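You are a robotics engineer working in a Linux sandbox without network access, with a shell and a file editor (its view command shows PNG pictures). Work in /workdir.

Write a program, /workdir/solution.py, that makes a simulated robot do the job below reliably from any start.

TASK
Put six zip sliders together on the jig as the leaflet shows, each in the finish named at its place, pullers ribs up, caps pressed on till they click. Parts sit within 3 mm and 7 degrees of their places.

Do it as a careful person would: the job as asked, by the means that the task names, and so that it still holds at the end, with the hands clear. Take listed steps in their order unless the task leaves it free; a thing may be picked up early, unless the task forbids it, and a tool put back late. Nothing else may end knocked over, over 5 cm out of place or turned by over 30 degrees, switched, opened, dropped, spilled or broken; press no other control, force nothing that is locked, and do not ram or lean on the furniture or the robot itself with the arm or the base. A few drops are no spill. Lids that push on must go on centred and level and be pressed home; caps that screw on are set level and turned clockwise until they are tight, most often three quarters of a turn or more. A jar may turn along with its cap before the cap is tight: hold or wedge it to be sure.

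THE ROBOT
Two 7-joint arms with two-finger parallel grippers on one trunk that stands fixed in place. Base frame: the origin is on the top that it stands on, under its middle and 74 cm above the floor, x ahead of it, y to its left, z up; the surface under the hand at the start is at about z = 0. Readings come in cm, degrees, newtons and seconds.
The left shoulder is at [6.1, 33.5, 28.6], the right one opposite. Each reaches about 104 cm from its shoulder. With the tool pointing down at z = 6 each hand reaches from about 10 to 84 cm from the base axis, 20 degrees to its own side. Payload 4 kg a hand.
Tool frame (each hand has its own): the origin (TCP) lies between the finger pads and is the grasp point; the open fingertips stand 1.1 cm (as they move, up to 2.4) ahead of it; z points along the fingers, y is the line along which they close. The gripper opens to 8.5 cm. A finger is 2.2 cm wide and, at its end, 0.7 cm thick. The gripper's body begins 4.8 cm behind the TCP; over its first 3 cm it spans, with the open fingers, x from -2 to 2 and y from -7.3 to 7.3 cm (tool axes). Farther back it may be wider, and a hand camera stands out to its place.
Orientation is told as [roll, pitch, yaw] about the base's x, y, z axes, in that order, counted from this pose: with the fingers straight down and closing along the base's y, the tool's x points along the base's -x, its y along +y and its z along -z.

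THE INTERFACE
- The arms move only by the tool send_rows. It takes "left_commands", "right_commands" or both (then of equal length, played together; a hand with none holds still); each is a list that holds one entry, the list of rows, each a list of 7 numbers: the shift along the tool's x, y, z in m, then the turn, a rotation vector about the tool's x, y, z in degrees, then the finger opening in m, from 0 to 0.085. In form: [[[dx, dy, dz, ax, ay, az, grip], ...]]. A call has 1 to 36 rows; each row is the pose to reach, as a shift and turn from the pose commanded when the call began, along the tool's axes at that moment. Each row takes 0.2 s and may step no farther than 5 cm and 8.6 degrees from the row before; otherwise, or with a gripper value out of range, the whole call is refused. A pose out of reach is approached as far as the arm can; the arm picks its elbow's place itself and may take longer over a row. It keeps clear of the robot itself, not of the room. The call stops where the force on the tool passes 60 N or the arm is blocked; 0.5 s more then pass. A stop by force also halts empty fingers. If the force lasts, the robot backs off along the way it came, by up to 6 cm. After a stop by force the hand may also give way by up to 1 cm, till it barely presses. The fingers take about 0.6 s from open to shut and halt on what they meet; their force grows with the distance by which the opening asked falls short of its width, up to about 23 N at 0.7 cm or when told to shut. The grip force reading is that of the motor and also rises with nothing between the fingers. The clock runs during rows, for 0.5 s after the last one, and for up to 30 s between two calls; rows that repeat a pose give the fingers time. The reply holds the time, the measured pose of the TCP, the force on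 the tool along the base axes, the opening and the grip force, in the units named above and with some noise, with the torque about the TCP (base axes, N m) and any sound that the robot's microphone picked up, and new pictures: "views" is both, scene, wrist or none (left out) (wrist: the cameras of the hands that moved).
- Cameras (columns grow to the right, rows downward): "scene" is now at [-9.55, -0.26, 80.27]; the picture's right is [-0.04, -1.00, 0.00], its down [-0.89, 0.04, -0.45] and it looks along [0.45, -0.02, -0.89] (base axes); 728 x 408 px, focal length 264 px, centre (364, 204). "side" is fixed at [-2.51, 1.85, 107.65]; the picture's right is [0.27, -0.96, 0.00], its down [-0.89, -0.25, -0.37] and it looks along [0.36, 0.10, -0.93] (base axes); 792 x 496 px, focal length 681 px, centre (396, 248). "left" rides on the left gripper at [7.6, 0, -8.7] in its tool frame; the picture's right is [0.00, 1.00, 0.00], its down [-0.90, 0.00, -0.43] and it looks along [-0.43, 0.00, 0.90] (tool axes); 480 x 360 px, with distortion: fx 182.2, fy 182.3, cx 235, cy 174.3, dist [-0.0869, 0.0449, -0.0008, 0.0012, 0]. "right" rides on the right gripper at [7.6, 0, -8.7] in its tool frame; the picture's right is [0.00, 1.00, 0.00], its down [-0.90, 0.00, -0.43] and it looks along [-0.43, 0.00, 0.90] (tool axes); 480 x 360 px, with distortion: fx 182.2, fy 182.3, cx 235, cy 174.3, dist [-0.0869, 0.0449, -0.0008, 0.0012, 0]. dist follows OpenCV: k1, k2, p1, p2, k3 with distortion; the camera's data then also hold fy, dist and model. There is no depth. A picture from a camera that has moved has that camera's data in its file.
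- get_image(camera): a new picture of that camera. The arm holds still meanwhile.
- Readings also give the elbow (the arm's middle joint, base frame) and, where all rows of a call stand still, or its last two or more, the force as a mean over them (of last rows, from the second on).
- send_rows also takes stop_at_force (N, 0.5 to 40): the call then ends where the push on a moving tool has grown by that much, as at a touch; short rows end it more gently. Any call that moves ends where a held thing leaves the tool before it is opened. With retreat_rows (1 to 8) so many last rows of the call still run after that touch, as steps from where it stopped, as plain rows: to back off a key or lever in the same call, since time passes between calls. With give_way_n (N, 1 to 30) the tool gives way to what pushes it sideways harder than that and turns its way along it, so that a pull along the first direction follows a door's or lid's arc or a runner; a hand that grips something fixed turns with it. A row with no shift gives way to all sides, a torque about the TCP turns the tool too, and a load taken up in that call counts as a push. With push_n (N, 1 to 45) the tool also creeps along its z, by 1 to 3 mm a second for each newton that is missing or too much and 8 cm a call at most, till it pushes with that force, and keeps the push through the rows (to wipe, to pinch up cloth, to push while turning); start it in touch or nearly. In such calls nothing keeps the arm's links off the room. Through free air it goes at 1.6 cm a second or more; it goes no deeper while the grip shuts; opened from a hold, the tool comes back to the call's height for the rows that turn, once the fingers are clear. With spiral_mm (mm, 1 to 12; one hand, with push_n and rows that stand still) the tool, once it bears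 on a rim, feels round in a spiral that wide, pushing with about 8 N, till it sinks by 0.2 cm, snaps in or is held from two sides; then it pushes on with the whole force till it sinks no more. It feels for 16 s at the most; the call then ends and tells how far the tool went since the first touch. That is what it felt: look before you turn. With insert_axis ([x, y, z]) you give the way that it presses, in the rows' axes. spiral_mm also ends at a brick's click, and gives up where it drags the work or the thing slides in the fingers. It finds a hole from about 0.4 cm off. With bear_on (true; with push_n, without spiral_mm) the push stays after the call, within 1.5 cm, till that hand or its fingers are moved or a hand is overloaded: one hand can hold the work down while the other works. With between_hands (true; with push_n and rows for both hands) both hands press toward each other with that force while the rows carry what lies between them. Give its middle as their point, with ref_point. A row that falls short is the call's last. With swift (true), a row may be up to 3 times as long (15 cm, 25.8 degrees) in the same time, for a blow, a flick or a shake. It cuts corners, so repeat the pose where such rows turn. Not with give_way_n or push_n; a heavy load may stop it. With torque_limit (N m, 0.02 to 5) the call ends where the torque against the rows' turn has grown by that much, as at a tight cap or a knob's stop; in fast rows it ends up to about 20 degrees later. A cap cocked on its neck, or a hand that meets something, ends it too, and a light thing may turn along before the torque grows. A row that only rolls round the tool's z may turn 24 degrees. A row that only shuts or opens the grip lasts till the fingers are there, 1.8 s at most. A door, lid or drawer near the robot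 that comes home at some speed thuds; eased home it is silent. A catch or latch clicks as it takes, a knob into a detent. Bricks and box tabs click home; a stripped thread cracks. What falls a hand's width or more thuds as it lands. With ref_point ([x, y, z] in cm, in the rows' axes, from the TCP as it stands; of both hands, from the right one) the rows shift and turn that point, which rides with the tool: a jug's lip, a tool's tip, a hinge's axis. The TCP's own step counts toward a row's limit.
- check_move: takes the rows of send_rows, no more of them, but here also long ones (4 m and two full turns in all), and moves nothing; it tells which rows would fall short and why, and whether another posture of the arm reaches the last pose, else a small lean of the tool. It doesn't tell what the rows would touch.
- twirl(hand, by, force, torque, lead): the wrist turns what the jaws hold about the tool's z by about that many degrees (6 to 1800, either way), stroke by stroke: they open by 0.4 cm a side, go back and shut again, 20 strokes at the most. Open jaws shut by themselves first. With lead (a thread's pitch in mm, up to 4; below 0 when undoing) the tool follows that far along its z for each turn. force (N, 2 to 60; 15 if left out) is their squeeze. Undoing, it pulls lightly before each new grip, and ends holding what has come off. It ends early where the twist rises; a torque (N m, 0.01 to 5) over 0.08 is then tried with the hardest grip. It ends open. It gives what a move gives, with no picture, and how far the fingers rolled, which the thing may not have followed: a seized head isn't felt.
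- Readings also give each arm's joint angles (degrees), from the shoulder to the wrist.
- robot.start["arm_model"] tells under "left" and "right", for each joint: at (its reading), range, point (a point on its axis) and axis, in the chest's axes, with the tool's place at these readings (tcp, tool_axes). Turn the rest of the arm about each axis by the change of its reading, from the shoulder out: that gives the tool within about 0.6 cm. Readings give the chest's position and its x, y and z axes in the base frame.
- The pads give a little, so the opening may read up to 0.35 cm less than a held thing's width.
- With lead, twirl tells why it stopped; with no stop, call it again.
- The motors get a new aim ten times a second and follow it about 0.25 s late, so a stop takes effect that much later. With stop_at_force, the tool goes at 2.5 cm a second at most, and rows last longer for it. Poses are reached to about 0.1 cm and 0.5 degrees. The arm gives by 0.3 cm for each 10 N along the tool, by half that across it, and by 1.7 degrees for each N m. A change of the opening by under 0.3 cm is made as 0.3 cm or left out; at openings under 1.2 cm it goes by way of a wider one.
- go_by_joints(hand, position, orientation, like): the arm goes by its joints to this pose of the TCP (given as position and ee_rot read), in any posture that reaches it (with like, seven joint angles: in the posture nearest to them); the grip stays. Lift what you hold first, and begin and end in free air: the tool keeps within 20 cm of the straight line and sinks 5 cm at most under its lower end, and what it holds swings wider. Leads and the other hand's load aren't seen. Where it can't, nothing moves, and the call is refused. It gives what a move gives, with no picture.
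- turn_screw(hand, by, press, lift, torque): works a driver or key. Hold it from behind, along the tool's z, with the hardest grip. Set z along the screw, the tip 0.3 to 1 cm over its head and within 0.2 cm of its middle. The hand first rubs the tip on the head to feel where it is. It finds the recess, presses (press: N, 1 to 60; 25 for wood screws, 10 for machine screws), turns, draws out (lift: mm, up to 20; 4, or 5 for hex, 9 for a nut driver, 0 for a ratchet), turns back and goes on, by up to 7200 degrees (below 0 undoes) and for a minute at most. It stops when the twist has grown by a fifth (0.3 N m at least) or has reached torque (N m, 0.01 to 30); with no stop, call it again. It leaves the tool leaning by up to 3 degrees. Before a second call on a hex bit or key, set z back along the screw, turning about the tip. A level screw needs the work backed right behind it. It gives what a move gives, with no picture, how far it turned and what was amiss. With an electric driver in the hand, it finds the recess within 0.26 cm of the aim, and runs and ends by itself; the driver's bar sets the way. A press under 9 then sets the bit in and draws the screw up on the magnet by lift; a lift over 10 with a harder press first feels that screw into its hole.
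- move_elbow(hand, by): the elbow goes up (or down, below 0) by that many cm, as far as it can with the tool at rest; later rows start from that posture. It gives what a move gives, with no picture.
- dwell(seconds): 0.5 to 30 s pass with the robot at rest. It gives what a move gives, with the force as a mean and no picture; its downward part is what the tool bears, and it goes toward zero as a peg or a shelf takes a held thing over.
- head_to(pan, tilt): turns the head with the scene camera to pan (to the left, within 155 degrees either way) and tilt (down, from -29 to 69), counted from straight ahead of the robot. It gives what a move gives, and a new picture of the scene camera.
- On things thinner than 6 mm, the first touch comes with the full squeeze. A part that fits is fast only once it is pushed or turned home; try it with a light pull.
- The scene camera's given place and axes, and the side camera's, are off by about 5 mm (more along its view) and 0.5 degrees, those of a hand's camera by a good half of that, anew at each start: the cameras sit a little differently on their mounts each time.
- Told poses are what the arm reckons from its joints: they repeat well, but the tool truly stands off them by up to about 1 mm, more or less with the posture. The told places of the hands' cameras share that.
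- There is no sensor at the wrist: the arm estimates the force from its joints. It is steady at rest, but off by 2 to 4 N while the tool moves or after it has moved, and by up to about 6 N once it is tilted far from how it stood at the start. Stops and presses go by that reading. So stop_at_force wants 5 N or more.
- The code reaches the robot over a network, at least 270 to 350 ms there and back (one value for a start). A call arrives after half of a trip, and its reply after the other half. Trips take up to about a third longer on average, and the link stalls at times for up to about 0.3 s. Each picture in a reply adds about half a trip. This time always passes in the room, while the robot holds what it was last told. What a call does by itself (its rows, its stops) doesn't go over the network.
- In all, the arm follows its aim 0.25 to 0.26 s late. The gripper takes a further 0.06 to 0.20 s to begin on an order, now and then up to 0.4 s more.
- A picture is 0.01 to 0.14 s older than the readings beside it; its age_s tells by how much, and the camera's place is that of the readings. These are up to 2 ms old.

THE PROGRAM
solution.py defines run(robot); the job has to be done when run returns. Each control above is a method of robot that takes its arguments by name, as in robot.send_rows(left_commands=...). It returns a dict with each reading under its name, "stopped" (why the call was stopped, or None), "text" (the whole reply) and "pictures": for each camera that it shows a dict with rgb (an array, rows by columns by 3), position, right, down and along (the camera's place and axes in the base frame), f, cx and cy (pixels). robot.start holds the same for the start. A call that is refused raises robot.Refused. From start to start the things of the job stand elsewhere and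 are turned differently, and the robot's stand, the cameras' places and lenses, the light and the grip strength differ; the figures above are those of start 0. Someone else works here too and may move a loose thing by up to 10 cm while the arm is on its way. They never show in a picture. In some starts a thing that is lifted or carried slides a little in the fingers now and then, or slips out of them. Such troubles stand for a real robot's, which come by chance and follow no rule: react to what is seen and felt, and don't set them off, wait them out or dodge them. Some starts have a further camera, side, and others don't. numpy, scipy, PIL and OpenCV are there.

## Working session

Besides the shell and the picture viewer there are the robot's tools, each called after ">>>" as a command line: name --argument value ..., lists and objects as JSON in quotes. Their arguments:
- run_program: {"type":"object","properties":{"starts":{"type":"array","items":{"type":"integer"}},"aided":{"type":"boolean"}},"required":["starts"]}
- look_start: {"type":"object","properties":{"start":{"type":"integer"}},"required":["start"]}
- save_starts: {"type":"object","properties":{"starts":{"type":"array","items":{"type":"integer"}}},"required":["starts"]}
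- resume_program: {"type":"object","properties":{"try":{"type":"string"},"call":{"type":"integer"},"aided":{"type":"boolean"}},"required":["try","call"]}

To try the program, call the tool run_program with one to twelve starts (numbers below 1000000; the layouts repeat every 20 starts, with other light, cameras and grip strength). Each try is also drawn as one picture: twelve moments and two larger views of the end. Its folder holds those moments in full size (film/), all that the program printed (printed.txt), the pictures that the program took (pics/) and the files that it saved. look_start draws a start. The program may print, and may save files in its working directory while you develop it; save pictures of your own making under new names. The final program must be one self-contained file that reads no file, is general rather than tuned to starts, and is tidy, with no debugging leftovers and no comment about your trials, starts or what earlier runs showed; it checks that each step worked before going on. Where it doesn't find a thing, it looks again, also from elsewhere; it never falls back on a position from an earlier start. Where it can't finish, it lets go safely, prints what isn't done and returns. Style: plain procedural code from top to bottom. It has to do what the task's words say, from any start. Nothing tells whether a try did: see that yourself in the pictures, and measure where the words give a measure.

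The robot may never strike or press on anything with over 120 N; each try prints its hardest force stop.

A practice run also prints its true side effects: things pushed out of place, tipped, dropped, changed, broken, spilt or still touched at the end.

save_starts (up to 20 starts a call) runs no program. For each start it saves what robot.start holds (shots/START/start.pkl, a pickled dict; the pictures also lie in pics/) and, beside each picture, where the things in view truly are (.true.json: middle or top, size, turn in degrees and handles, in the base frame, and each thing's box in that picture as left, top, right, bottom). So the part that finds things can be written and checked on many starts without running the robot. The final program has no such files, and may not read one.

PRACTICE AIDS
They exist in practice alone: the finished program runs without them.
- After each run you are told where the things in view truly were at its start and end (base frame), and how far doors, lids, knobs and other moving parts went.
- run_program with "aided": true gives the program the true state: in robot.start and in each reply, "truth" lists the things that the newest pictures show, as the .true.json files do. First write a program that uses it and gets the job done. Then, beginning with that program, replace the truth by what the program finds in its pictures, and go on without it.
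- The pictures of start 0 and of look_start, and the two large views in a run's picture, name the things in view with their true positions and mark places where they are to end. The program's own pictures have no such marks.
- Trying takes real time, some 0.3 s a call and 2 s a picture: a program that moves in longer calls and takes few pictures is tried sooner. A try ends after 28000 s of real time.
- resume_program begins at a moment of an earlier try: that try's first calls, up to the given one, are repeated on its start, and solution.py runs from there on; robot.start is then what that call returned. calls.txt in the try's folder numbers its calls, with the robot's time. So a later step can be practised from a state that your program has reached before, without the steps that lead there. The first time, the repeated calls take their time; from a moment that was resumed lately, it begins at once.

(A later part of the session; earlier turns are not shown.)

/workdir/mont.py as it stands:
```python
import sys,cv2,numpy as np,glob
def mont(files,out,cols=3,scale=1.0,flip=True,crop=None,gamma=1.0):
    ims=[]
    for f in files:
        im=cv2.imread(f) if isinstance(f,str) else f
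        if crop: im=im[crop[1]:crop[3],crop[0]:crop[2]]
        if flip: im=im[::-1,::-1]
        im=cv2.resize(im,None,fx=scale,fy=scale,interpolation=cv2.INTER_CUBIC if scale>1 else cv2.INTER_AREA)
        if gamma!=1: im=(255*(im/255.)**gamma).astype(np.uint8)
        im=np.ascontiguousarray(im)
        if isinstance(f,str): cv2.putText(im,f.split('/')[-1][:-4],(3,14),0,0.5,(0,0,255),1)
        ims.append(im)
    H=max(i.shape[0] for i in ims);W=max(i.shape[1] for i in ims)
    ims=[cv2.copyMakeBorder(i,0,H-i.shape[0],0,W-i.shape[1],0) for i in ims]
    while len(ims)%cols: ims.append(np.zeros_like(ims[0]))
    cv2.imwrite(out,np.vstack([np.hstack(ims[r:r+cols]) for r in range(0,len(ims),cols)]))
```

```bash
cd /workdir; cat src/e_move.py src/f_stock.py
```

```text
# ---------------------------------------------------------------- moving the arms

CLEAR_HEIGHT = 5.2
HAND_BALLS = np.array([(0, 0, z, 4.6) for z in (-9.5, -14, -19, -25, -31)] + [(7.6, 0, -9.5, 2.8), (6, 0, -13.5, 2.8)]
                      + [(x, side * y, z, radius) for side in (-1, 1)
                         for x, y, z, radius in ((0, 1.5, 0, 1.6), (0, 4.2, -2, 1.6), (0, 5.2, -5.5, 2.1), (4, 2, -17.5, 4))])


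def hand_at(position, yaw, pitch=0.0):
    """A tool pose: fingers down, turned by yaw, with the camera's side raised by pitch."""
    return frame(position, turn(z=yaw) @ turn(y=pitch) @ DOWN)


def tool_pose(job, hand):
    axes = Rotation.from_euler("xyz", job.now[hand + "_ee_rot"], degrees=True).as_matrix() @ DOWN
    return frame(job.now[hand + "_position"], axes)


def yaw_and_lean(pose):
    axis = np.cross([0, 0, -1], pose[:3, 2])
    lean = unit(axis) * angle_between(pose[:3, 2], (0, 0, -1))
    return heading((turn(*-lean) @ pose[:3, :3] @ DOWN)[:, 0]), lean


def wrist_rolls(job, hand, poses):
    """How far the wrist is rolled from the middle of its range at each pose."""
    x, z = poses[:, :3, 0], poses[:, :3, 2]
    out = poses[:, :3, 3] - 31 * z - job.shoulder[hand]
    return wrap(heading((x + z * x[:, 2:] / (1 - z[:, 2:])).T) - heading(out.T))


def room(job, hand, poses):
    """Least clearance at each pose: from the robot's own columns, the leaflet and the ends of the arm's reach."""
    centres, radii = apply_all(poses, HAND_BALLS[:, :3]), HAND_BALLS[:, 3]
    reach = np.linalg.norm(poses[:, :3, 3] - 31 * poses[:, :3, 2] - job.shoulder[hand], axis=1)
    gaps = [reach - 25.0, 71.5 - reach, 30 + np.sign(job.shoulder[hand][1]) * poses[:, 1, 3]]
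    for (x, y, _), radius in [(shoulder, 5.5) for shoulder in job.shoulder.values()] + [((0, 0, 0), 8.0)]:
        gaps.append((np.hypot(centres[..., 0] - x, centres[..., 1] - y) - radii - radius).min(1))
    if job.jig is not None:
        x, y, z = np.moveaxis(undo(job.jig, centres), -1, 0)
        gaps.append((np.maximum.reduce([0.858 * (19.1 - x) + 0.513 * (z + 1.2), np.abs(y) - 21.5, z - 25.5]) - radii).min(1))
    return np.min(gaps, axis=0)


def strain(job, hand, poses):
    """How awkward each pose is for an arm: about 0 if easy, over 100 if it can't be done."""
    rolls, gaps = np.abs(wrist_rolls(job, hand, poses)), room(job, hand, poses)
    leans = np.degrees(np.arccos(np.clip(-poses[:, 2, 2], -1, 1)))
    return (leans / 12 + (rolls / 100) ** 3 + np.maximum(2.5 - gaps, 0)
            + 100 * (gaps < 0.5) + 100 * (rolls > 140))


def path(job, hand, goals, step=4.5):
    """Poses, one for each row, through the goals; the hand turns the way that its wrist has room for."""
    at, joints = job.aim[hand], job.now[hand + "_joint angles"]
    felt = job.roll_sign[hand] * (joints[4] + joints[6])
    roll = felt + wrap(wrist_rolls(job, hand, at[None])[0] - felt)
    poses = []
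    for goal in goals:
        (yaw, lean), (goal_yaw, goal_lean) = yaw_and_lean(at), yaw_and_lean(goal)
        by, goal_roll = wrap(goal_yaw - yaw), wrist_rolls(job, hand, goal[None])[0]
        if abs(by) > 30:
            by = goal_roll - roll + wrap(by - goal_roll + roll)
        roll += by + wrap(goal_roll - roll - by)
        shift = goal[:3, 3] - at[:3, 3]
        count = math.ceil(max(np.linalg.norm(shift) / step, (abs(by) + np.linalg.norm(goal_lean - lean)) / 7.5) - 1e-3)
        for share in np.arange(1, count + 1) / max(count, 1):
            axes = turn(*(lean + share * (goal_lean - lean))) @ turn(z=yaw + share * by) @ DOWN
            poses.append(frame(at[:3, 3] + share * shift, axes))
        at = goal
    return poses


def move(job, hand, goals=(), opening=None, hold=0, step=4.5, touching=False, **options):
    """Takes a hand through the goals; gives False if it was stopped on the way.

    A hand that ends up touching nothing is then taken to be where it reads, which corrects its next move.
    """
    if opening is not None:
        job.opening[hand] = opening
    poses = path(job, hand, goals, step) or [job.aim[hand]]
    poses += poses[-1:] * hold
    while poses:
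        now, poses = poses[:22], poses[22:]
        rows = [[*pose[:3, 3] / 100, *Rotation.from_matrix(pose[:3, :3]).as_rotvec(degrees=True), job.opening[hand] / 100]
                for pose in np.linalg.inv(job.aim[hand]) @ np.array(now)]
        extras = {name: value for name, value in options.items() if name != "views" or not poses}
        job.now = job.robot.send_rows(**{hand + "_commands": [np.array(rows).tolist()]}, **extras)
        log_call(job, hand, now[-1])  #dev
        stopped = bool(job.now["stopped"]) or "out of reach" in job.now["text"]
        job.aim[hand] = now[-1] if (poses or touching) and not stopped else tool_pose(job, hand)
        if stopped:
            return False
    return True


def raised(job, hand, pose):
    """The pose, lifted if need be till the fingers and what they hold pass over everything on the table."""
    points = box_corners((-1.1, 1.1), (-2.5, 2.5), [2.4])
    if job.held is not None:
        points = np.vstack([points, apply(np.linalg.inv(job.held.grip), SHAPES[job.held.kind].points)])
    return shifted(pose, z=max(0.0, CLEAR_HEIGHT - apply(pose, points)[:, 2].min()))


def route(job, hand, goal):
    """Goals that lead up, across and down to a pose, round the robot's columns and the leaflet."""
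    first, last = raised(job, hand, job.aim[hand]), raised(job, hand, goal)
    side = np.sign(job.shoulder[hand][1])
    stops = [(x, side * y, z) for z in (8, 16) for x, y in ((36, 26), (34, 12), (30, 0), (40, 38), (28, 12))]
    ways = [[]] + [[frame(stop, end[:3, :3])] for stop in stops for end in (last, first)]
    ways += [[frame(stop, first[:3, :3]), frame(stop, last[:3, :3])] for stop in stops]
    need, gaps = min(0.8, *room(job, hand, np.array([first, last]))) - 0.05, []
    for way in ways:
        gaps.append(room(job, hand, np.array([first] + path(job, hand, [first, *way, last]))).min())
        if gaps[-1] > need:
            break
    return [first, *ways[np.argmax(gaps)], last, goal]


def park(job, hand):
    side = np.sign(job.shoulder[hand][1])
    goal = hand_at((36, side * 48, 28), 180 + side * 20)
    for _ in range(3):
        if np.linalg.norm(job.aim[hand][:3, 3] - goal[:3, 3]) > 3:
            move(job, hand, route(job, hand, goal))


def travel(job, hand, goal, opening=None, **options):
    """Takes a hand to a pose in free air, with the other one out of its way."""
    park(job, HANDS[hand == "left"])
    clear = raised(job, hand, job.aim[hand])
    if opening not in (None, job.opening[hand]) and clear[2, 3] > job.aim[hand][2, 3] + 1.0:
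        move(job, hand, [clear])
    return move(job, hand, route(job, hand, goal), opening, **options)


def width(job, hand):
    return job.now[hand + "_grip_width"]


def photograph(job, hand, goal, opening=None):
    """A view from a pose of the hand."""
    if not travel(job, hand, goal, opening, hold=3, views="wrist"):
        move(job, hand, hold=2, views="wrist")
    log_picture(job, hand)  #dev
    return make_view(job.now["pictures"][hand], tool_pose(job, hand), job.mount[hand], width(job, hand))


def lookouts(job, hand, point, height):
    """Three poses from which the camera sees a point from three sides, and how awkward they are."""
    out = point - job.shoulder[hand]
    across, sets = unit(np.cross((0, 0, 1), out)), []
    for lean, yaw in product((0, 12, 24, 36), range(0, 360, 20)):
        axes = turn(*(across * lean)) @ turn(z=yaw) @ DOWN
        eyes = point + height * np.array([(0.07, -0.33, 1), (0.07, 0.33, 1), (-0.44, 0, 1)]) @ turn(z=yaw).T
        sets.append([raised(job, hand, frame(eye - axes @ CAMERA_AT, axes)) for eye in eyes])
    poses, lens = np.array(sets).reshape(-1, 4, 4), job.lens[hand]
    around = apply_all(np.linalg.inv(poses), point + box_corners((-1.7, 0, 1.7), (-1.7, 0, 1.7), [0]))
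    costs = strain(job, hand, poses) + 12 * (sample(lens.free, project(lens, around)) < 0.9).mean(1)
    costs += 0.004 * np.abs(wrist_rolls(job, hand, poses) - wrist_rolls(job, hand, job.aim[hand][None]))
    costs = costs.reshape(-1, 3).mean(1)
    return sets[costs.argmin()], costs.min()


def look_at(job, point, hand=None, height=14.5):
    """Three views of a point, by the given hand or else the one that does it best; gives the hand and the views."""
    point = np.array([point[0], point[1], job.rest[cells_of(job, np.array(point))] + 0.8])
    if hand is None:
        near, far = HANDS if point[1] > job.jig[1, 3] - 15.5 * (point[0] > job.jig[0, 3] + 7) else HANDS[::-1]
        hand = far if lookouts(job, far, point, height)[1] + 4 < lookouts(job, near, point, height)[1] else near
    return hand, [photograph(job, hand, pose, 8.5) for pose in lookouts(job, hand, point, height)[0]]


# ---------------------------------------------------------------- keeping track of the parts

def survey_poses(job, hand):
    side = np.sign(job.shoulder[hand][1])
    return [hand_at((x, side * y, 20), 180) for x, y in ((42, 38), (21, 38), (21, 13), (42, 13))]


def survey(job):
    return [photograph(job, hand, pose, 8.5) for hand in HANDS for pose in survey_poses(job, hand)]


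def missing(job):
    return [kind for kind in KINDS if sum(part.kind == kind for part in job.parts) < len(job.places)]


def from_known_parts(job, spot):
    return min([apart(apply(part.pose, SHAPES[part.kind].points).T, spot).min() for part in job.parts], default=9.0)


def examine(job, spots, margin):
    """Looks closely at the spots that no known part explains, till no part is missing."""
    looked_at = None
    for spot in spots:
        if not missing(job):
            break
        if from_known_parts(job, spot) < margin:
            continue
        if looked_at is None or apart(spot, looked_at) > 4.5:
            (hand, views), looked_at = look_at(job, spot), spot
        x, y, _ = undo(job.jig, spot)
        kinds = KINDS if "puller" in missing(job) and (abs(y) < 18 or margin < 0.5) else ("body", "cap")
        found = identify(job, spot, views, kinds)
        log_found(job, "examine", spot, found)  #dev
        if found:
            job.parts.append(SimpleNamespace(kind=found.kind, pose=found.pose, flat=found.flat, colour=colour_of(found, views),
                                             hand=hand, views=views, seated=False, failures=0))
    name_finishes(job)


def take_stock(job, views):
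    """Finds the missing parts, beginning with the plainest spots in these views."""
    spots = find_spots(job, views)
    plain = [spot for strength, spot in spots if strength > 0.012]
    examine(job, sorted(plain, key=lambda spot: -spot[1]), 0.9)
    examine(job, [spot for _, spot in spots[:60]], 0.35)


def lose(job, part, places):
    """Gives up a part's known pose and looks for it: around these places, then everywhere."""
    job.parts = [other for other in job.parts if other is not part]
    print("lost", part.kind, np.round(places, 1).tolist())  #dev
    for place in places:
        if missing(job):
            spots = find_spots(job, look_at(job, place, height=23)[1])
            examine(job, [spot for strength, spot in spots if strength > 0.008 and apart(spot, place) < 13][:12], 0.45)
    if missing(job):
        examine(job, [places[0] + (x, y, 0) for x, y in [(0, 0), *2.8 * COMPASS]], 0.0)
    if missing(job):
        take_stock(job, survey(job))
    name_finishes(job)


def look_again(job, part, hand=None):
    """Measures afresh how a loose part lies; gives False if it isn't there any more."""
    hand, views = look_at(job, middle_of(part), hand)
    found = identify(job, middle_of(part), views, [part.kind], part)
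    log_found(job, "again", middle_of(part), found)  #dev
    if found:
        part.pose, part.flat, part.hand, part.views = found.pose, found.flat, hand, views
    else:
        lose(job, part, [middle_of(part)])
    return bool(found)
```

```bash
cd /workdir; cat src/g_plan.py src/z_run.py
```

```text
# ---------------------------------------------------------------- choosing grips

FACES = {"body": [(1, 1.72, box_corners(np.linspace(0.4, 1.65, 6), [0], np.linspace(0.05, 1.05, 6))),
                  (0, 3.4, box_corners([0], np.linspace(-0.65, 0.65, 6), np.linspace(0.05, 1.05, 6)))],
         "cap": [(1, 0.88, box_corners(np.linspace(-0.95, 0.95, 8), [0], np.linspace(0.1, 0.7, 5))),
                 (0, 2.06, box_corners([0], np.linspace(-0.36, 0.36, 5), np.linspace(0.1, 0.7, 5)))],
         "puller": []}
BODY_BULGE = box_corners((-1.2, -0.8, -0.4, 0.0, 0.2), [0], (0.1, 0.5, 1.0))
TIPPING = {"body": 48, "puller": 40, "cap": 30}
ENTRY_X = -5.6


def finger_points(opening, held_width):
    """Points on the hand's lower side, as the fingers go from an opening to a width."""
    points = []
    for gap in np.linspace(held_width + 0.35, opening, 3):
        points.append(box_corners(np.linspace(-1.1, 1.1, 8), gap / 2 + np.array([0.02, 0.4, 0.8]), [tip_depth(gap)]))
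    tip, half = tip_depth(opening), opening / 2
    points += [box_corners((-1.1, 1.1), (half, half + 0.8), tip - np.array([0.4, 0.8, 1.3, 2.0, 3.0])),
               box_corners((-0.8, 0, 0.8), [half + 1.1], [tip - 0.7]), box_corners((-0.9, 0, 0.9), [half + 1.7], [tip - 2.0]),
               box_corners((-1.6, 0, 1.6), [half + 3.4], [tip - 3.5]), box_corners((-2.1, 2.1), (1, 3, 5, 7.4), [-4.8]),
               box_corners((-4.0, 4.0), (1, 3), (-7.0, -9.5)), box_corners([9.5], [2.0], (-7.5, -10.0))]
    points = np.vstack(points)
    return np.vstack([points, points * (1, -1, 1)])


def obstacles(job, but):
    """Height maps of all but one part: with a tight margin round each thing, and with a wide one."""
    height = height_map(job, [part for part in job.parts if part is not but])
    return [cv2.dilate(height, cv2.getStructuringElement(cv2.MORPH_ELLIPSE, (size, size))) for size in (3, 9)]


def headroom(job, height, poses, points):
    points = apply_all(poses, points)
    return (points[..., 2] - height[cells_of(job, points)]).min(1)


def on_pad_corner(point, yaw, pitch, held_width):
    """The tool pose that puts the lower corner of the pads at a point."""
    axes = hand_at((0, 0, 0), yaw, pitch)[:3, :3]
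    return frame(point - axes @ (math.copysign(1.1, -pitch), 0, tip_depth(held_width)), axes)


def fitting_grips(kind):
    """Grips (tool poses in the part's frame) that leave room to fit a part on the jig, each with its width and cost."""
    if kind == "body":
        return [(hand_at((1.5, 0, 2.58), yaw), 1.72, 0.0) for yaw in (180, 0)]
    if kind == "cap":
        return [(hand_at((0, 0, 2.61), yaw), 0.88, 0.0) for yaw in (180, 0)]
    return [(on_pad_corner(np.array([x, 0, -depth]), yaw, pitch, 1.7), 1.7, cost + 0.85 - x)
            for yaw, pitch in ((180, -15), (0, 15)) for x in (0.85, 0.3) for depth, cost in ((0.35, 0.0), (0.2, 2.0), (-0.12, 6.0))]


def carrying_grips(part):
    """Grips across a part's flat faces, at any pitch, each with its width and cost."""
    grips = []
    for (axis, held_width, face), sign in product(FACES[part.kind], (1, -1)):
        closing, up = sign * np.eye(3)[axis], part.pose[2, :3]
        if abs(closing @ up) > 0.7:
            continue
        down = unit(closing * (closing @ up) - up)
        for pitch in range(-40, 41, 10):
            ahead = turn(*(closing * pitch)) @ down
            axes = np.column_stack([np.cross(closing, ahead), closing, ahead])
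            for shift, depth in product(np.arange(-1.2, 1.3, 0.3), np.arange(-0.1, 0.8, 0.15)):
                grip = frame(face.mean(0) + axes @ (shift, 0, depth - tip_depth(held_width)), axes)
                covered = [(np.abs(x) < 1.05) & (z < tip_depth(held_width) - 0.05)
                           for x, _, z in (undo(grip, face).T, undo(grip, BODY_BULGE).T)]
                if covered[0].mean() > 0.45 and not (part.kind == "body" and axis == 1 and covered[1].any()):
                    grips.append((grip, held_width, 7 * (1 - covered[0].mean()) + 0.4 * abs(shift) + 0.5 * (axis == 0)))
    return grips


def ways_to_take(job, part, grips, maps):
    """Those of the grips that the fingers have room for, each with a pose, an opening and a cost."""
    ways = []
    for held_width in {grip[1] for grip in grips}:
        group = [grip for grip in grips if grip[1] == held_width]
        aligned = part.pose @ np.array([grip[0] for grip in group])
        for skew in (0,) if part.flat else (0, 12, -12, 24, -24):
            poses = aligned @ frame((0, 0, 2.0), turn(x=skew)) @ frame((0, 0, -2.0))
            costs = []
            openings = held_width + np.array([1.6, 1.1, 0.65])
            for opening, cost in zip(openings, (0.0, 0.7, 2.5)):
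                points = finger_points(opening, held_width)
                tight, wide = (np.minimum(headroom(job, height, poses, points), headroom(job, height, poses, points - (0, 0, 1.0)))
                               for height in maps)
                costs.append(cost + 100 * (tight < 0.08) + 3.0 * (wide < 0.05))
            for (grip, _, cost), pose, options in zip(group, poses, np.transpose(costs)):
                if options.min() < 100:
                    ways.append(SimpleNamespace(grip=grip, pose=pose, width=held_width, opening=openings[options.argmin()],
                                                cost=cost + options.min() + abs(skew) / 5))
    return ways


def seat_of(place, kind):
    """Where a part belongs: by the holder for a body, by the body for the others."""
    if kind == "body" or "body" not in place.parts:
        return place.holder @ frame(SEAT[kind])
    by_body = place.parts["body"].pose @ frame(np.subtract(SEAT[kind], SEAT["body"]))
    if kind == "cap":
        return by_body
    x, y, _ = undo(place.holder, place.parts["body"].pose[:3, 3])
    return place.holder @ frame(np.add(SEAT[kind], (x - SEAT["body"][0], y / 2, 0)))


def in_lane(place, part):
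    """Whether a body stands before its holder, or on it, so that it can be slid home."""
    x, y, z = undo(place.holder, part.pose[:3, 3])
    return part.flat and -7.2 < x < -1 and abs(y) < 0.8 and abs(z) < 0.3 and angle_between(part.pose[:3, 0], place.holder[:3, 0]) < 20


def way_to_set_down(job, hand, part, way, place, maps):
    """The best pose in which to let go of a part for a new grip, and its cost."""
    shape = SHAPES[part.kind]
    if part.kind == "puller":
        spots = [(11.9, y, 0) for y in np.arange(-13, 13.1, 2.6)] + [(-5.8, y, 0) for y in (-12, -6, 0, 6, 12)]
    else:
        spots = [(ENTRY_X, y, 0) for y in np.arange(-14, 14.1, 2.8)]
    spots = apply(job.jig, spots)
    spot_costs = np.minimum(apart(spots.T, place.holder[:3, 3]) - 5.5, 20) / 6
    if part.kind == "body":
        spot_costs += 4 * (spot_costs > 0.05)
    if part.kind == "puller":
        spot_costs = 5.0 * (np.arange(len(spots)) > 10)
    for other in job.parts:
        if other is not part and not other.seated:
            spot_costs += 100 * (apart(spots.T, middle_of(other)) < 4.2)
    upright = np.degrees(np.arctan2(way.grip[2, 0], -way.grip[2, 2]))
    pitches = {float(np.clip(upright + np.clip(-upright, -by, by), -30, 65)) for by in (0, 12, 24, 36)} | {np.clip(upright, -30, 55)}
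    turns = np.array([hand_at((0, 0, 0), heading(job.jig[:, 0]) + yaw, pitch) for pitch in pitches for yaw in range(0, 360, 30)])
    poses = np.tile(turns, (len(spots), 1, 1))
    body = undo(way.grip, shape.points[::4])
    poses[:, :3, 3] = np.repeat(spots, len(turns), axis=0) - apply_all(poses, undo(way.grip, shape.middle)[None])[:, 0]
    gaps = headroom(job, GROUND, poses, body)
    lifts = np.maximum(0.04 - gaps, 0.08 - headroom(job, maps[1], poses, finger_points(way.width + 1.0, way.width)))
    if part.kind == "puller":
        lifts = np.where(lifts + gaps < 0.5, 0.04 - gaps, lifts)
    poses[:, 2, 3] += lifts
    lying = poses @ np.linalg.inv(way.grip)
    tilts = np.degrees(np.arccos(np.clip(lying[:, 2, 2], -1, 1)))
    yaws = wrap(heading(lying[:, :3, 0].T) - heading(job.jig[:, 0]))
    yaws = np.abs(wrap(2 * yaws) / 2 if part.kind == "cap" else yaws)
    costs = (np.repeat(spot_costs, len(turns)) + strain(job, hand, poses) + 6 * (lifts + gaps) + tilts / 10 + 14 * (tilts > TIPPING[part.kind])
             + yaws / 45 + 3 * (yaws > 10) + 100 * (headroom(job, maps[0], poses, body) < -0.1))
    return poses[costs.argmin()], costs.min()


def plan_grip(job, part, place):
    """The best way to take a part: to fit it at its place at once, or else to set it down for a better grip."""
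    maps = obstacles(job, part)
    fitting = ways_to_take(job, part, fitting_grips(part.kind), maps)
    can_fit = in_lane(place, part) if part.kind == "body" else part.flat or part.kind == "puller"
    options = []
    for way in fitting + ways_to_take(job, part, carrying_grips(part), maps):
        way.fits = can_fit and any(way is other for other in fitting) and not part.failures % 3 == 2
        options.append(way)
    if not options:
        return None
    poses = np.array([way.pose for way in options])
    best = None
    for hand in HANDS:
        costs = np.maximum(strain(job, hand, poses), strain(job, hand, poses @ frame((0, 0, -3.5))))
        costs += [way.cost + 1.0 * (hand != part.hand) for way in options]
        for index in np.argsort(costs + [6 * (not way.fits) for way in options])[:250]:
            way, cost = options[index], costs[index]
            if cost > (100 if best is None else best.cost - 6 * (not way.fits)):
                continue
            stop, onward = None, 100
            if way.fits:
                onward = strain(job, hand, (seat_of(place, part.kind) @ way.grip)[None])[0]
            if onward >= 100:
                stop, onward = way_to_set_down(job, hand, part, way, place, maps)
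                onward += 6
            if cost + onward < (100 if best is None else best.cost):
                best = SimpleNamespace(**{**vars(way), "hand": hand, "stop": stop, "cost": cost + onward})
    return best


# ---------------------------------------------------------------- the job

def begin(robot):
    job = SimpleNamespace(robot=robot, now=robot.start, jig=None, held=None, parts=[], places=[],
                          aim={}, opening={}, shoulder={}, roll_sign={}, mount={}, lens={})
    for hand in HANDS:
        arm = robot.start["arm_model"][hand]
        job.aim[hand], job.opening[hand] = tool_pose(job, hand), 8.5
        job.shoulder[hand] = np.add(arm["point"][1], robot.start["chest position"])
        job.roll_sign[hand] = -np.sign(np.dot(arm["axis"][6], arm["tool_axes"][2]))
    return job


def get_bearings(job):
    """Calibrates the hands' cameras, finds the jig and reads its labels; gives the views taken, or None."""
    for hand in HANDS:
        move(job, hand, [shifted(job.aim[hand], z=3)])
        park(job, hand)
    views = []
    for hand in HANDS:
        shots = []
        for pose in survey_poses(job, hand):
            travel(job, hand, pose, hold=3)
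            move(job, hand, views="wrist")
            log_picture(job, hand)  #dev
            shots.append((job.now["pictures"][hand], tool_pose(job, hand)))
        job.mount[hand] = find_mount([picture for picture, _ in shots[:3]])
        job.lens[hand] = make_view(shots[0][0], np.eye(4), job.mount[hand], 8.5)
        views += [make_view(picture, tool, job.mount[hand], 8.5) for picture, tool in shots]
    job.jig = find_jig(views)
    if job.jig is None:
        views += survey(job)
        job.jig = find_jig(views)
    if job.jig is None:
        return None
    note_supports(job)
    for ys, hand in ((HOLDER_YS[:3], "right"), (HOLDER_YS[3:], "right")):
        close = [photograph(job, hand, job.jig @ hand_at((-9, ys[1] + y, 8), 180)) for y in (2.5, -2.5)]
        job.places += [SimpleNamespace(y=y, holder=job.jig @ frame((0, y, 0)), finish=read_label(job.jig, close, y), parts={}, hand=None)
                       for y in ys]
    return views


def assemble(job):
    views = get_bearings(job)
    if views is None:
        return
    take_stock(job, views)
    log_stock(job)  #dev
    first, others = job.places[0], job.places[1:]
    for place, kind in [(first, kind) for kind in KINDS] + [(place, kind) for kind in KINDS for place in others]:
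        if len(place.parts) == KINDS.index(kind):
            put_on(job, place, kind)


def run(robot):
    job = begin(robot)
    try:
        assemble(job)
    finally:
        log_dump(job)  #dev
    for hand in HANDS:
        park(job, hand)
    if not job.places:
        print("Not done: the jig wasn't found.")
    for number, place in enumerate(job.places, 1):
        for kind in KINDS:
            if kind not in place.parts:
                print(f"Not done: the {place.finish} {kind} at place {number} from the left.")
```

```bash
cd /workdir; cat src/h_work.py; cat devlog.py; cat dv.py; cat build.py; cat lv.py
```

```text
# ---------------------------------------------------------------- taking and setting down

def holds(job, plan):
    return plan.width - 0.4 < width(job, plan.hand) < plan.width + 0.35


def lower(job, hand, goal, force=10):
    """Brings a hand the last stretch to a pose, with a halt on the way that corrects its aim."""
    return (move(job, hand, [goal @ frame((0, 0, -0.9))], hold=1, stop_at_force=force)
            and move(job, hand, [goal], hold=1, step=0.5, stop_at_force=force))


def let_go(job, hand, opening):
    """Opens the fingers and draws them away."""
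    move(job, hand, opening=opening, hold=3, touching=True)
    job.held = None
    move(job, hand, [job.aim[hand] @ frame((0, 0, -2.5))], step=1.0)


def take(job, part, plan):
    """Shuts a hand on a part, after a last look at it; gives False if it doesn't hold it."""
    hand, shape = plan.hand, SHAPES[part.kind]
    view = photograph(job, hand, plan.pose @ frame((0, 0, -3.5)), plan.opening)
    check = fit(shape, part.pose, [view], (0.3, 0.3, 0.02, 0.001, 0.001, 5), cover(job, middle_of(part), part))
    moved = np.abs(apply(check.pose, shape.points) - apply(part.pose, shape.points)).max()
    print("  check", round(moved, 2), np.round(check.shares, 2))  #dev
    if (moved > 0.3 or check.shares[0] < 0.33) and not part.fresh:
        look_again(job, part, hand)
        return False
    if not lower(job, hand, plan.pose):
        part.failures += 1
        move(job, hand, [plan.pose @ frame((0, 0, -3.5))])
        look_again(job, part, hand)
        return False
    if part.kind == "puller" and apply(plan.grip, box_corners((-1.1, 1.1), [0], [tip_depth(plan.width)]))[:, 2].min() > 0:
        move(job, hand, [shifted(plan.pose, z=-0.45)], step=0.2, touching=True)
    move(job, hand, opening=0.0, hold=4, touching=True)
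    x, _, z = undo(plan.pose, tool_pose(job, hand)[:3, 3])
    part.grip = plan.grip @ frame((x, 0, z))
    log_state(job, hand, "shut", part)  #dev
    if holds(job, plan):
        job.held = part
        return True
    part.failures += 1
    let_go(job, hand, plan.opening)
    look_again(job, part, hand)
    return False


def carry(job, part, plan, goal):
    """Carries the held part to a pose of the hand; looks for the part and gives False if it was lost on the way."""
    hand, start = plan.hand, middle_of(part)
    if move(job, hand, [shifted(job.aim[hand], z=1.2)], step=0.6) and holds(job, plan):
        travel(job, hand, goal, hold=1)
    if holds(job, plan):
        return True
    job.held = None
    place = apply(tool_pose(job, hand) @ np.linalg.inv(part.grip), SHAPES[part.kind].middle)
    lose(job, part, [place] + [place + share * (start - place) for share in (0.5, 1.0) if apart(start, place) > 10])
    return False


def set_down(job, part, plan):
    """Stands the held part where it can be gripped better, and looks at how it lies."""
    hand = plan.hand
    if carry(job, part, plan, shifted(plan.stop, z=2.0)):
        move(job, hand, [plan.stop], hold=1, step=0.5, stop_at_force=8)
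        part.pose = tool_pose(job, hand) @ np.linalg.inv(part.grip)
        log_state(job, hand, "set down", part)  #dev
        let_go(job, hand, plan.width + 1.0)
        look_again(job, part, hand if strain(job, hand, hand_at(middle_of(part) + (0, 0, 2), 180)[None])[0] < 100 else None)


# ---------------------------------------------------------------- assembling

def measure_place(job, place, hand, views):
    """Measures a holder and the body on it as this hand sees them."""
    hides = cover(job, place.holder[:3, 3])
    offset = float(np.clip(place.y, HOLDER_YS[-2], HOLDER_YS[1]))
    found = fit(HOLDERS, job.jig @ frame((0, offset, 0)), views, (0.3, 0.3, 0.001, 0.001, 0.001, 0.001), hides)
    place.holder, place.hand = found.pose @ frame((0, place.y - offset, 0)), hand
    print("  holder", np.round(undo(job.jig, place.holder[:3, 3]) - (0, place.y, 0), 2), np.round(found.shares, 2))  #dev
    if "body" in place.parts:
        found = find_near_seat(job, place, place.parts["body"], views)
        place.parts["body"].pose = found.pose
        return sits_well(place, "body", found)
    return True


def find_near_seat(job, place, part, views):
    """The best fit for a part at or near its seat."""
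    shape, seat = SHAPES[part.kind], seat_of(place, part.kind)
    hides = cover(job, seat[:3, 3], part)
    if part.kind == "body":
        starts, slack = [(x, 0, 0) for x in (0, -0.4, -0.8, -1.3, -1.8, -2.3)], (0.3, 0.2, 0.001, 0.001, 0.001, 3)
    else:
        starts, slack = [(0, 0, 0), (0.3, 0, 0.3), (-0.3, 0, 0.3), (0, 0.4, 0.2), (0, -0.4, 0.2)], (0.3, 0.3, 0.2, 2, 3, 5)
    found = max((fit(shape, seat @ frame(start), views, slack, hides) for start in starts), key=lambda found: found.score)
    found.kind, found.score = part.kind, found.score / len(views)
    log_seat(job, place, part, found)  #dev
    return found


def sits_well(place, kind, found):
    seat = seat_of(place, kind)
    x, y, z = undo(seat, found.pose[:3, 3])
    return (np.mean(found.shares) > 0.36 and max(abs(x), abs(y), abs(z)) < 0.22
            and max(angle_between(found.pose[:3, axis], seat[:3, axis]) for axis in (0, 2)) < (4 if kind != "cap" else 12))


def slide_body(job, part, plan, place):
    """Slides the held body along the plate onto its holder's tongue, up to the stop."""
    hand = plan.hand
    home = seat_of(place, "body") @ part.grip
    home[2, 3] = job.aim[hand][2, 3] - 0.08
    left = undo(place.holder, home[:3, 3])[0] - undo(place.holder, job.aim[hand][:3, 3])[0]
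    way = place.holder[:3, 0]
    move(job, hand, [shifted(home, *(-way * left))], hold=1, step=0.4, touching=True)
    x, y, _ = undo(place.holder, home[:3, 3]) - undo(place.holder, tool_pose(job, hand)[:3, 3])
    log_state(job, hand, "lined up %.2f" % y, part)  #dev
    move(job, hand, [shifted(home, *(way * 0.18))], hold=2, step=0.4, touching=True, stop_at_force=16)
    short = (home[:3, 3] - tool_pose(job, hand)[:3, 3]) @ way
    log_state(job, hand, "slid short %.2f" % short, part)  #dev
    back = left - short if short > 0.5 else 0.0
    move(job, hand, [shifted(tool_pose(job, hand), *(-way * back))], hold=1, step=0.4, touching=True)
    part.pose = tool_pose(job, hand) @ np.linalg.inv(part.grip)
    let_go(job, hand, 3.0)
    return True


def grip_as_seen(job, part, hand, goal):
    """Looks at the held part from a pose, and notes how it sits in the fingers by now."""
    view = photograph(job, hand, goal)
    tool, shape = tool_pose(job, hand), SHAPES[part.kind]
    pose = tool @ np.linalg.inv(part.grip)
    found = fit(shape, pose, [view], (0.3, 0.02, 0.1, 0.001, 6, 0.5), nothing)
    log_hand(job, hand, part, pose, found)  #dev


def lay_puller(job, part, plan, place):
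    """Lays the held puller with its crossbar between the body's lugs and its tail in the holder's cradle."""
    hand, seat = plan.hand, seat_of(place, "puller")
    if not carry(job, part, plan, shifted(seat @ part.grip, z=3.0)):
        return False
    grip_as_seen(job, part, hand, shifted(seat @ part.grip, z=2.2))
    goal = shifted(seat @ part.grip, z=0.05)
    move(job, hand, [shifted(goal, z=0.8)], hold=1, step=0.5)
    move(job, hand, [goal], hold=1, step=0.3, touching=True, stop_at_force=8)
    part.pose = tool_pose(job, hand) @ np.linalg.inv(part.grip)
    log_state(job, hand, "laid", part)  #dev
    let_go(job, hand, 2.8)
    return True


def press(job, hand, goal, depths):
    """Aims ever deeper below a pose till something clicks; gives whether it did."""
    for depth in depths:
        move(job, hand, [shifted(goal, z=-depth)], hold=2, step=0.2, touching=True)
        log_state(job, hand, "press %.2f" % depth, None)  #dev
        if "snap" in job.now["text"]:
            return True
    return False


def press_cap(job, part, plan, place):
    """Presses the held cap onto the body's lugs, then presses it home with the shut fingertips."""
    hand, seat = plan.hand, seat_of(place, "cap")
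    if not carry(job, part, plan, shifted(seat @ part.grip, z=3.0)):
        return False
    grip_as_seen(job, part, hand, shifted(seat @ part.grip, z=2.2))
    goal = seat @ part.grip
    move(job, hand, [shifted(goal, z=1.3)], hold=1, step=0.5)
    move(job, hand, [shifted(goal, z=0.7)], hold=1, step=0.3)
    log_state(job, hand, "over %s" % np.round(tool_pose(job, hand)[:3, 3] - goal[:3, 3], 2), part)  #dev
    press(job, hand, goal, (0.1, 0.35))
    part.pose = tool_pose(job, hand) @ np.linalg.inv(part.grip)
    move(job, hand, [shifted(tool_pose(job, hand), z=0.05)], touching=True)
    let_go(job, hand, 2.2)
    top = seat @ hand_at((0, 0, 0.85 + tip_depth(0.0)), 180 if (seat @ part.grip)[:3, 0] @ seat[:3, 0] > 0 else 0)
    move(job, hand, [shifted(top, z=0.8)], opening=0.0, hold=2)
    press(job, hand, top, (0.7, 0.95, 1.2))
    move(job, hand, [shifted(top, z=2.5)], step=1.0)
    return True


def fit_on(job, part, plan, place):
    """Takes a part, fits it at its place and looks at the outcome; gives whether it sits there."""
    if part.kind == "body":
        measure_place(job, place, plan.hand, part.views)
    elif place.hand != plan.hand:
        measure_place(job, place, *look_at(job, seat_of(place, "body")[:3, 3], plan.hand))
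    if not take(job, part, plan) or not {"body": slide_body, "puller": lay_puller, "cap": press_cap}[part.kind](job, part, plan, place):
        return False
    hand, views = look_at(job, place.holder[:3, 3] + (-1, 0, 0), plan.hand)
    found = find_near_seat(job, place, part, views)
    if sits_well(place, part.kind, found):
        part.pose, part.seated, place.parts[part.kind] = found.pose, True, part
        measure_place(job, place, hand, views)
        note_supports(job)
        return True
    part.failures += 1
    if part.kind == "body" and convincing(found):
        part.pose, part.flat, part.views = found.pose, True, views
    else:
        look_again(job, part, hand)
    return False


def put_on(job, place, kind):
    """Gets a part of the right finish onto its place, in as many steps and tries as it takes."""
    last = None
    for _ in range(16):
        name_finishes(job)
        parts = [part for part in job.parts if part.kind == kind and part.finish == place.finish and not part.seated]
        if not parts:
            take_stock(job, survey(job))
            parts = [part for part in job.parts if part.kind == kind and part.finish == place.finish and not part.seated]
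        plans = [(plan_grip(job, part, place), part) for part in parts]
        plans = [(plan, part) for plan, part in plans if plan]
        if not plans:
            return False
        plan, part = min(plans, key=lambda pair: pair[0].cost + 2 * pair[1].failures + apart(middle_of(pair[1]), place.holder[:3, 3]) / 8)
        log_plan(job, part, plan, place)  #dev
        part.fresh = part.views is not getattr(part, "old", part.views)
        part.old = part.views
        if plan.hand != part.hand and plan.stop is None:
            look_again(job, part, plan.hand)
        elif plan.stop is not None:
            if take(job, part, plan):
                set_down(job, part, plan)
        elif fit_on(job, part, plan, place):
            return True
    return False


import pickle, time
LOG = []
def _r(v, n=2): return np.round(np.asarray(v, float), n).tolist()
def _truth(job, kind, p):
    T = [t for t in job.now.get("truth") or [] if kind in t["name"] and apart(t["centre"], p) < 3]
    if not T: return ""
    t = min(T, key=lambda t: apart(t["centre"], p))
    return "T[%s %s y%d t%d]" % (t["name"][0], _r(np.subtract(t["centre"], p)), wrap(t["yaw"] + 90), t["tilt"])
def _pose(kind, pose): return "%s y%.0f t%.0f" % (_r(apply(pose, SHAPES[kind].middle)), heading(pose[:, 0]), angle_between(pose[:3, 2], (0, 0, 1)))
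def log_call(job, hand, aim):
    job.calls = getattr(job, "calls", 0) + 1
    t = job.now["text"]
    if job.now["stopped"] or "out of reach" in t or "leant" in t:
        print("  !! call", job.calls, hand, job.now[hand + "_position"], "aim", _r(aim[:3, 3], 1), str(job.now["stopped"])[:70], [l[:120] for l in t.split("\n") if "out of reach" in l or "leant" in l])
    elif "heard" in t and "snap" not in t:
        print("  !! call", job.calls, [l[:80] for l in t.split("\n") if "heard" in l])
def log_picture(job, hand):
    LOG.append(dict(tag="c%d" % job.calls, hand=hand, tool=tool_pose(job, hand), width=width(job, hand), cam=job.now["pictures"][hand], truth=job.now.get("truth")))
def log_found(job, tag, spot, f):
    print(" ", tag, "p%d" % (len(LOG) - 1), _r(spot[:2], 1), f and "%s %s %s s%.1f %s %s" % (f.kind, _pose(f.kind, f.pose), "flat" if f.flat else "LEAN", f.score, _r(f.shares), _truth(job, f.kind, apply(f.pose, SHAPES[f.kind].middle))))
def log_state(job, hand, tag, part):
    r = job.now
    print("  " + tag, "c%d" % job.calls, r[hand + "_position"], "F", r[hand + "_contact_force"], "w", width(job, hand), "SNAP" if "snap" in r["text"] else "")
def log_seat(job, place, part, f):
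    rel = np.linalg.inv(seat_of(place, part.kind)) @ f.pose
    print("  seat p%d" % (len(LOG) - 1), part.kind, _r(rel[:3, 3]), _r(Rotation.from_matrix(rel[:3, :3]).as_rotvec(degrees=True), 1), "s%.1f" % f.score, _r(f.shares), _truth(job, part.kind, apply(f.pose, SHAPES[f.kind].middle)))
def log_hand(job, hand, part, pose, f):
    rel = np.linalg.inv(pose) @ f.pose
    LOG[-1]["held"] = (part.kind, pose)
    print("  in hand p%d" % (len(LOG) - 1), _r(rel[:3, 3]), _r(Rotation.from_matrix(rel[:3, :3]).as_rotvec(degrees=True), 1), "s%.1f" % f.score, _r(f.shares), _truth(job, part.kind, apply(pose, SHAPES[part.kind].middle)))
def log_plan(job, part, plan, place):
    print("PLAN t%d c%d" % (job.now["time"], job.calls), [p is place for p in job.places].index(True), part.finish, part.kind, _pose(part.kind, part.pose), plan.hand, "w%.1f o%.1f cost %.1f lean %.0f" % (plan.width, plan.opening, plan.cost, angle_between(plan.pose[:3, 2], (0, 0, -1))),
          "FIT" if plan.stop is None else "stop " + _pose(part.kind, plan.stop @ np.linalg.inv(plan.grip)))
def log_stock(job):
    print("jig", _r(job.jig[:3, 3]), [p.finish[0] for p in job.places], "t", job.now["time"])
    for k in KINDS: print(k, [(p.finish and p.finish[0], *_r(p.colour, 1)) for p in job.parts if p.kind == k])
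def log_dump(job):
    print("END t", job.now["time"], "calls", job.calls, "pictures", len(LOG), "cpu %.0f" % time.process_time())
    pickle.dump(LOG + [dict(tag="job", jig=job.jig, mount=job.mount, shoulder=job.shoulder)], open("log.pkl", "wb"))
"""dev helpers on top of the src pieces"""
import os,glob,pickle,time,sys
os.environ['OMP_NUM_THREADS']='1';os.environ['OPENBLAS_NUM_THREADS']='1'
for _f in sorted(glob.glob('/workdir/src/[a-y]_*.py')): exec(compile(open(_f).read(),_f,'exec'))
from mont import mont
cv2.setNumThreads(1)
RUNS=sorted(glob.glob('/workdir/runs/007_*'))+sorted(glob.glob('/workdir/runs/016_*'))
def log(r): return pickle.load(open(r+'/log.pkl','rb'))
NOMINAL=frame(CAMERA_AT,CAMERA_AXES)
def overlay(view,items,centre=None,half=(42,42),s=4,text='',hides=None,gamma=.75):
    if centre is None: centre=apply(items[0][1],items[0][0].middle)
    u=np.clip(project(view,centre).round().astype(int),half,np.array([480,360])-half); o=u-half
    im=view.rgb[o[1]:u[1]+half[1],o[0]:u[0]+half[0],::-1]
    im=cv2.resize(np.ascontiguousarray(im),None,fx=s,fy=s,interpolation=cv2.INTER_CUBIC); im=(255*(im/255.)**gamma).astype(np.uint8)
    for shape,pose in items:
        g=in_sight(shape,pose,view,hides or nothing)
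        for i,ol in zip(g.seen,g.outline):
            a,b=[((project(view,apply(pose,shape.points[i]+k*shape.tangents[i]))-o+.5)*s-.5)*16 for k in(-.25,.25)]
            cv2.line(im,tuple(a.astype(int).tolist()),tuple(b.astype(int).tolist()),(255,0,255) if ol else (255,255,0),1,cv2.LINE_AA,4)
    im=np.ascontiguousarray(im[::-1,::-1])
    for k,t in enumerate(text.split('\n')): cv2.putText(im,t,(2,12+13*k),0,0.42,(0,0,255),1,cv2.LINE_AA)
    return im
def show(ims,cols,out='/workdir/v/a.png'): mont(ims,out,cols=cols,flip=False)
np.set_printoptions(precision=2,suppress=True,linewidth=200)
exec(open('/workdir/devlog.py').read())
SH={'left':np.array([6.1,33.5,28.6]),'right':np.array([6.1,-33.5,28.6])}
def fake_job(jig):
    job=SimpleNamespace(jig=jig,parts=[],held=None,shoulder=SH,now={'time':0},calls=0)
    job.places=[SimpleNamespace(y=y,holder=jig@frame((0,y,0)),finish=f,parts={},hand=None) for y,f in zip(HOLDER_YS,'gold black silver black silver gold'.split())]
    note_supports(job); return job
import glob,sys
s=''.join(open(f).read() for f in sorted(glob.glob('/workdir/src/*.py')))
if 'final' in sys.argv: s=''.join(l for l in s.splitlines(True) if not l.rstrip().endswith('#dev'))
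else:
    s+=open('/workdir/devlog.py').read()
    for f in sys.argv[1:]: s+=open(f).read()
open('/workdir/solution.py','w').write(s); compile(s,'solution.py','exec'); print(len(s.splitlines()),'lines')
import sys,pickle,numpy as np,cv2
from mont import mont
L=[e for e in pickle.load(open(sys.argv[1]+'/log.pkl','rb')) if 'cam' in e]
sel=eval(sys.argv[2]) if len(sys.argv)>2 else range(len(L))
crop=eval(sys.argv[3]) if len(sys.argv)>3 else (140,90,340,280)
sc=float(sys.argv[4]) if len(sys.argv)>4 else 2
cols=int(sys.argv[5]) if len(sys.argv)>5 else 4
ims=[]
for i in sel:
    im=L[i]['cam']['rgb'][crop[1]:crop[3],crop[0]:crop[2],::-1][::-1,::-1]
    im=cv2.resize(np.ascontiguousarray(im),None,fx=sc,fy=sc,interpolation=cv2.INTER_CUBIC)
    im=(255*(im/255.)**0.75).astype(np.uint8)
    t=L[i]['tag']; cv2.putText(im,'%d %s'%(i,t if isinstance(t,str) else t[0]),(3,16),0,0.55,(0,0,255),2)
    ims.append(im)
mont(ims,'v/a.png',cols=cols,flip=False)
```

```bash
cd /workdir; ls runs/017_start42 runs/017_start44; wc runs/017_start42/printed.txt; tail -50 runs/017_start42/printed.txt | cut -c1-200; tail -5 runs/017_start42/calls.txt | cut -c1-300
```

```text
runs/017_start42:
calls.txt
film
film.png
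pics
printed.txt
solution.py

runs/017_start44:
calls.txt
film
film.png
log.pkl
pics
printed.txt
solution.py
  157  1997 11309 runs/017_start42/printed.txt
  holder [-0.02  0.06  0.  ] [0.47 0.53 0.63]
  check 0.03 [0.73]
  shut c241 [28.8, -9.36, 4.49] F [0.8, -0.5, 0.7] w 1.76 
  lined up 0.05 c242 [28.79, -9.28, 4.49] F [-1.0, -2.5, 2.8] w 1.76 
  slid short 0.05 c243 [32.6, -9.23, 4.5] F [-5.2, -2.2, 4.1] w 1.76 
  seat p129 body [-0.07, 0.03, -0.0] [-0.0, -0.0, 0.3] s8.1 [0.66, 0.58, 0.76] T[g [-0.04, -0.1, 0.0] y0 t0]
  holder [-0.03  0.07 -0.  ] [0.51 0.59 0.59]
  seat p129 body [-0.06, 0.02, -0.0] [-0.0, -0.0, 0.3] s8.1 [0.66, 0.58, 0.76] T[g [-0.04, -0.1, 0.0] y0 t0]
PLAN t624 c249 4 silver body [23.18, 27.66, 0.79] y-9 t0 right w3.4 o5.0 cost 14.5 lean 0 stop [27.24, -14.9, 3.23] y0 t0
  check 0.01 [0.69]
  shut c254 [23.32, 28.6, 2.57] F [0.8, 0.2, -0.9] w 3.39 
  set down c257 [27.25, -14.0, 4.88] F [-0.6, 1.3, -0.5] w 3.39 
  again p133 [27.2, -14.9] body [27.3, -14.93, 2.7] y0 t0 flat s10.0 [0.84, 0.71, 0.68] T[s [-0.0, 0.03, -0.0] y0 t0]
PLAN t657 c262 4 silver body [27.3, -14.93, 2.7] y0 t0 right w1.7 o3.3 cost 0.1 lean 0 FIT
  holder [-0.03  0.01  0.  ] [0.44 0.54 0.44]
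  check 0.03 [0.69]
  shut c266 [28.87, -14.91, 4.46] F [1.8, 1.1, 0.6] w 1.76 
  lined up 0.04 c267 [28.83, -14.92, 4.48] F [1.7, 0.6, 4.4] w 1.76 
  slid short 0.06 c268 [32.62, -14.88, 4.47] F [-3.5, 2.6, 2.7] w 1.76 
  seat p137 body [-0.11, -0.02, -0.0] [-0.0, -0.0, -0.5] s8.2 [0.65, 0.61, 0.69] T[s [0.01, 0.0, 0.0] y0 t0]
  holder [-0.06 -0.01  0.  ] [0.5  0.54 0.54]
  seat p137 body [-0.08, -0.0, -0.0] [-0.0, -0.0, -0.5] s8.2 [0.65, 0.61, 0.69] T[s [0.01, 0.0, 0.0] y0 t0]
PLAN t684 c274 5 gold body [38.3, 31.94, 0.76] y-126 t0 left w1.7 o3.3 cost 7.9 lean 0 stop [27.24, -20.5, 2.74] y0 t0
  check 0.08 [0.07]
  again p141 [38.3, 31.9] None
lost body [[38.3, 31.9, 0.8]]
  examine p147 [49.6, 26.5] None
  examine p150 [38.3, 31.9] None
  examine p150 [41.1, 31.9] None
  examine p150 [40.3, 33.9] None
  examine p150 [38.3, 34.7] None
  examine p150 [36.3, 33.9] None
  examine p150 [35.5, 31.9] None
  examine p150 [36.3, 30.0] None
  examine p150 [38.3, 29.1] None
  examine p150 [40.3, 30.0] None
  examine p161 [38.4, 6.9] None
  examine p164 [42.4, -14.3] None
  examine p167 [38.4, 6.9] None
  examine p170 [49.6, -39.1] None
  examine p173 [49.4, 26.3] None
  examine p176 [36.6, -22.7] None
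  examine p179 [22.0, 26.3] cap [21.42, 25.44, 0.48] y90 t5 LEAN s1.1 [0.26, 0.57, 0.56] 
  examine p182 [36.2, -11.1] None
  examine p185 [36.2, -16.9] None
  examine p188 [24.2, 11.1] None
  examine p191 [25.0, -24.7] None
  examine p194 [36.2, -5.5] cap [35.98, -3.78, 3.67] y89 t48 LEAN s0.9 [0.52, 0.34, 0.42] 
  examine p197 [50.2, 9.3] None
  examine p200 [36.2, 0.3] cap [35.97, 1.85, 3.67] y90 t50 LEAN s1.1 [0.53, 0.33, 0.43] 
358 990.2 s send_rows
359 994.5 s send_rows
360 998.5 s send_rows
361 1002.9 s send_rows
362 1005.1 s send_rows
```

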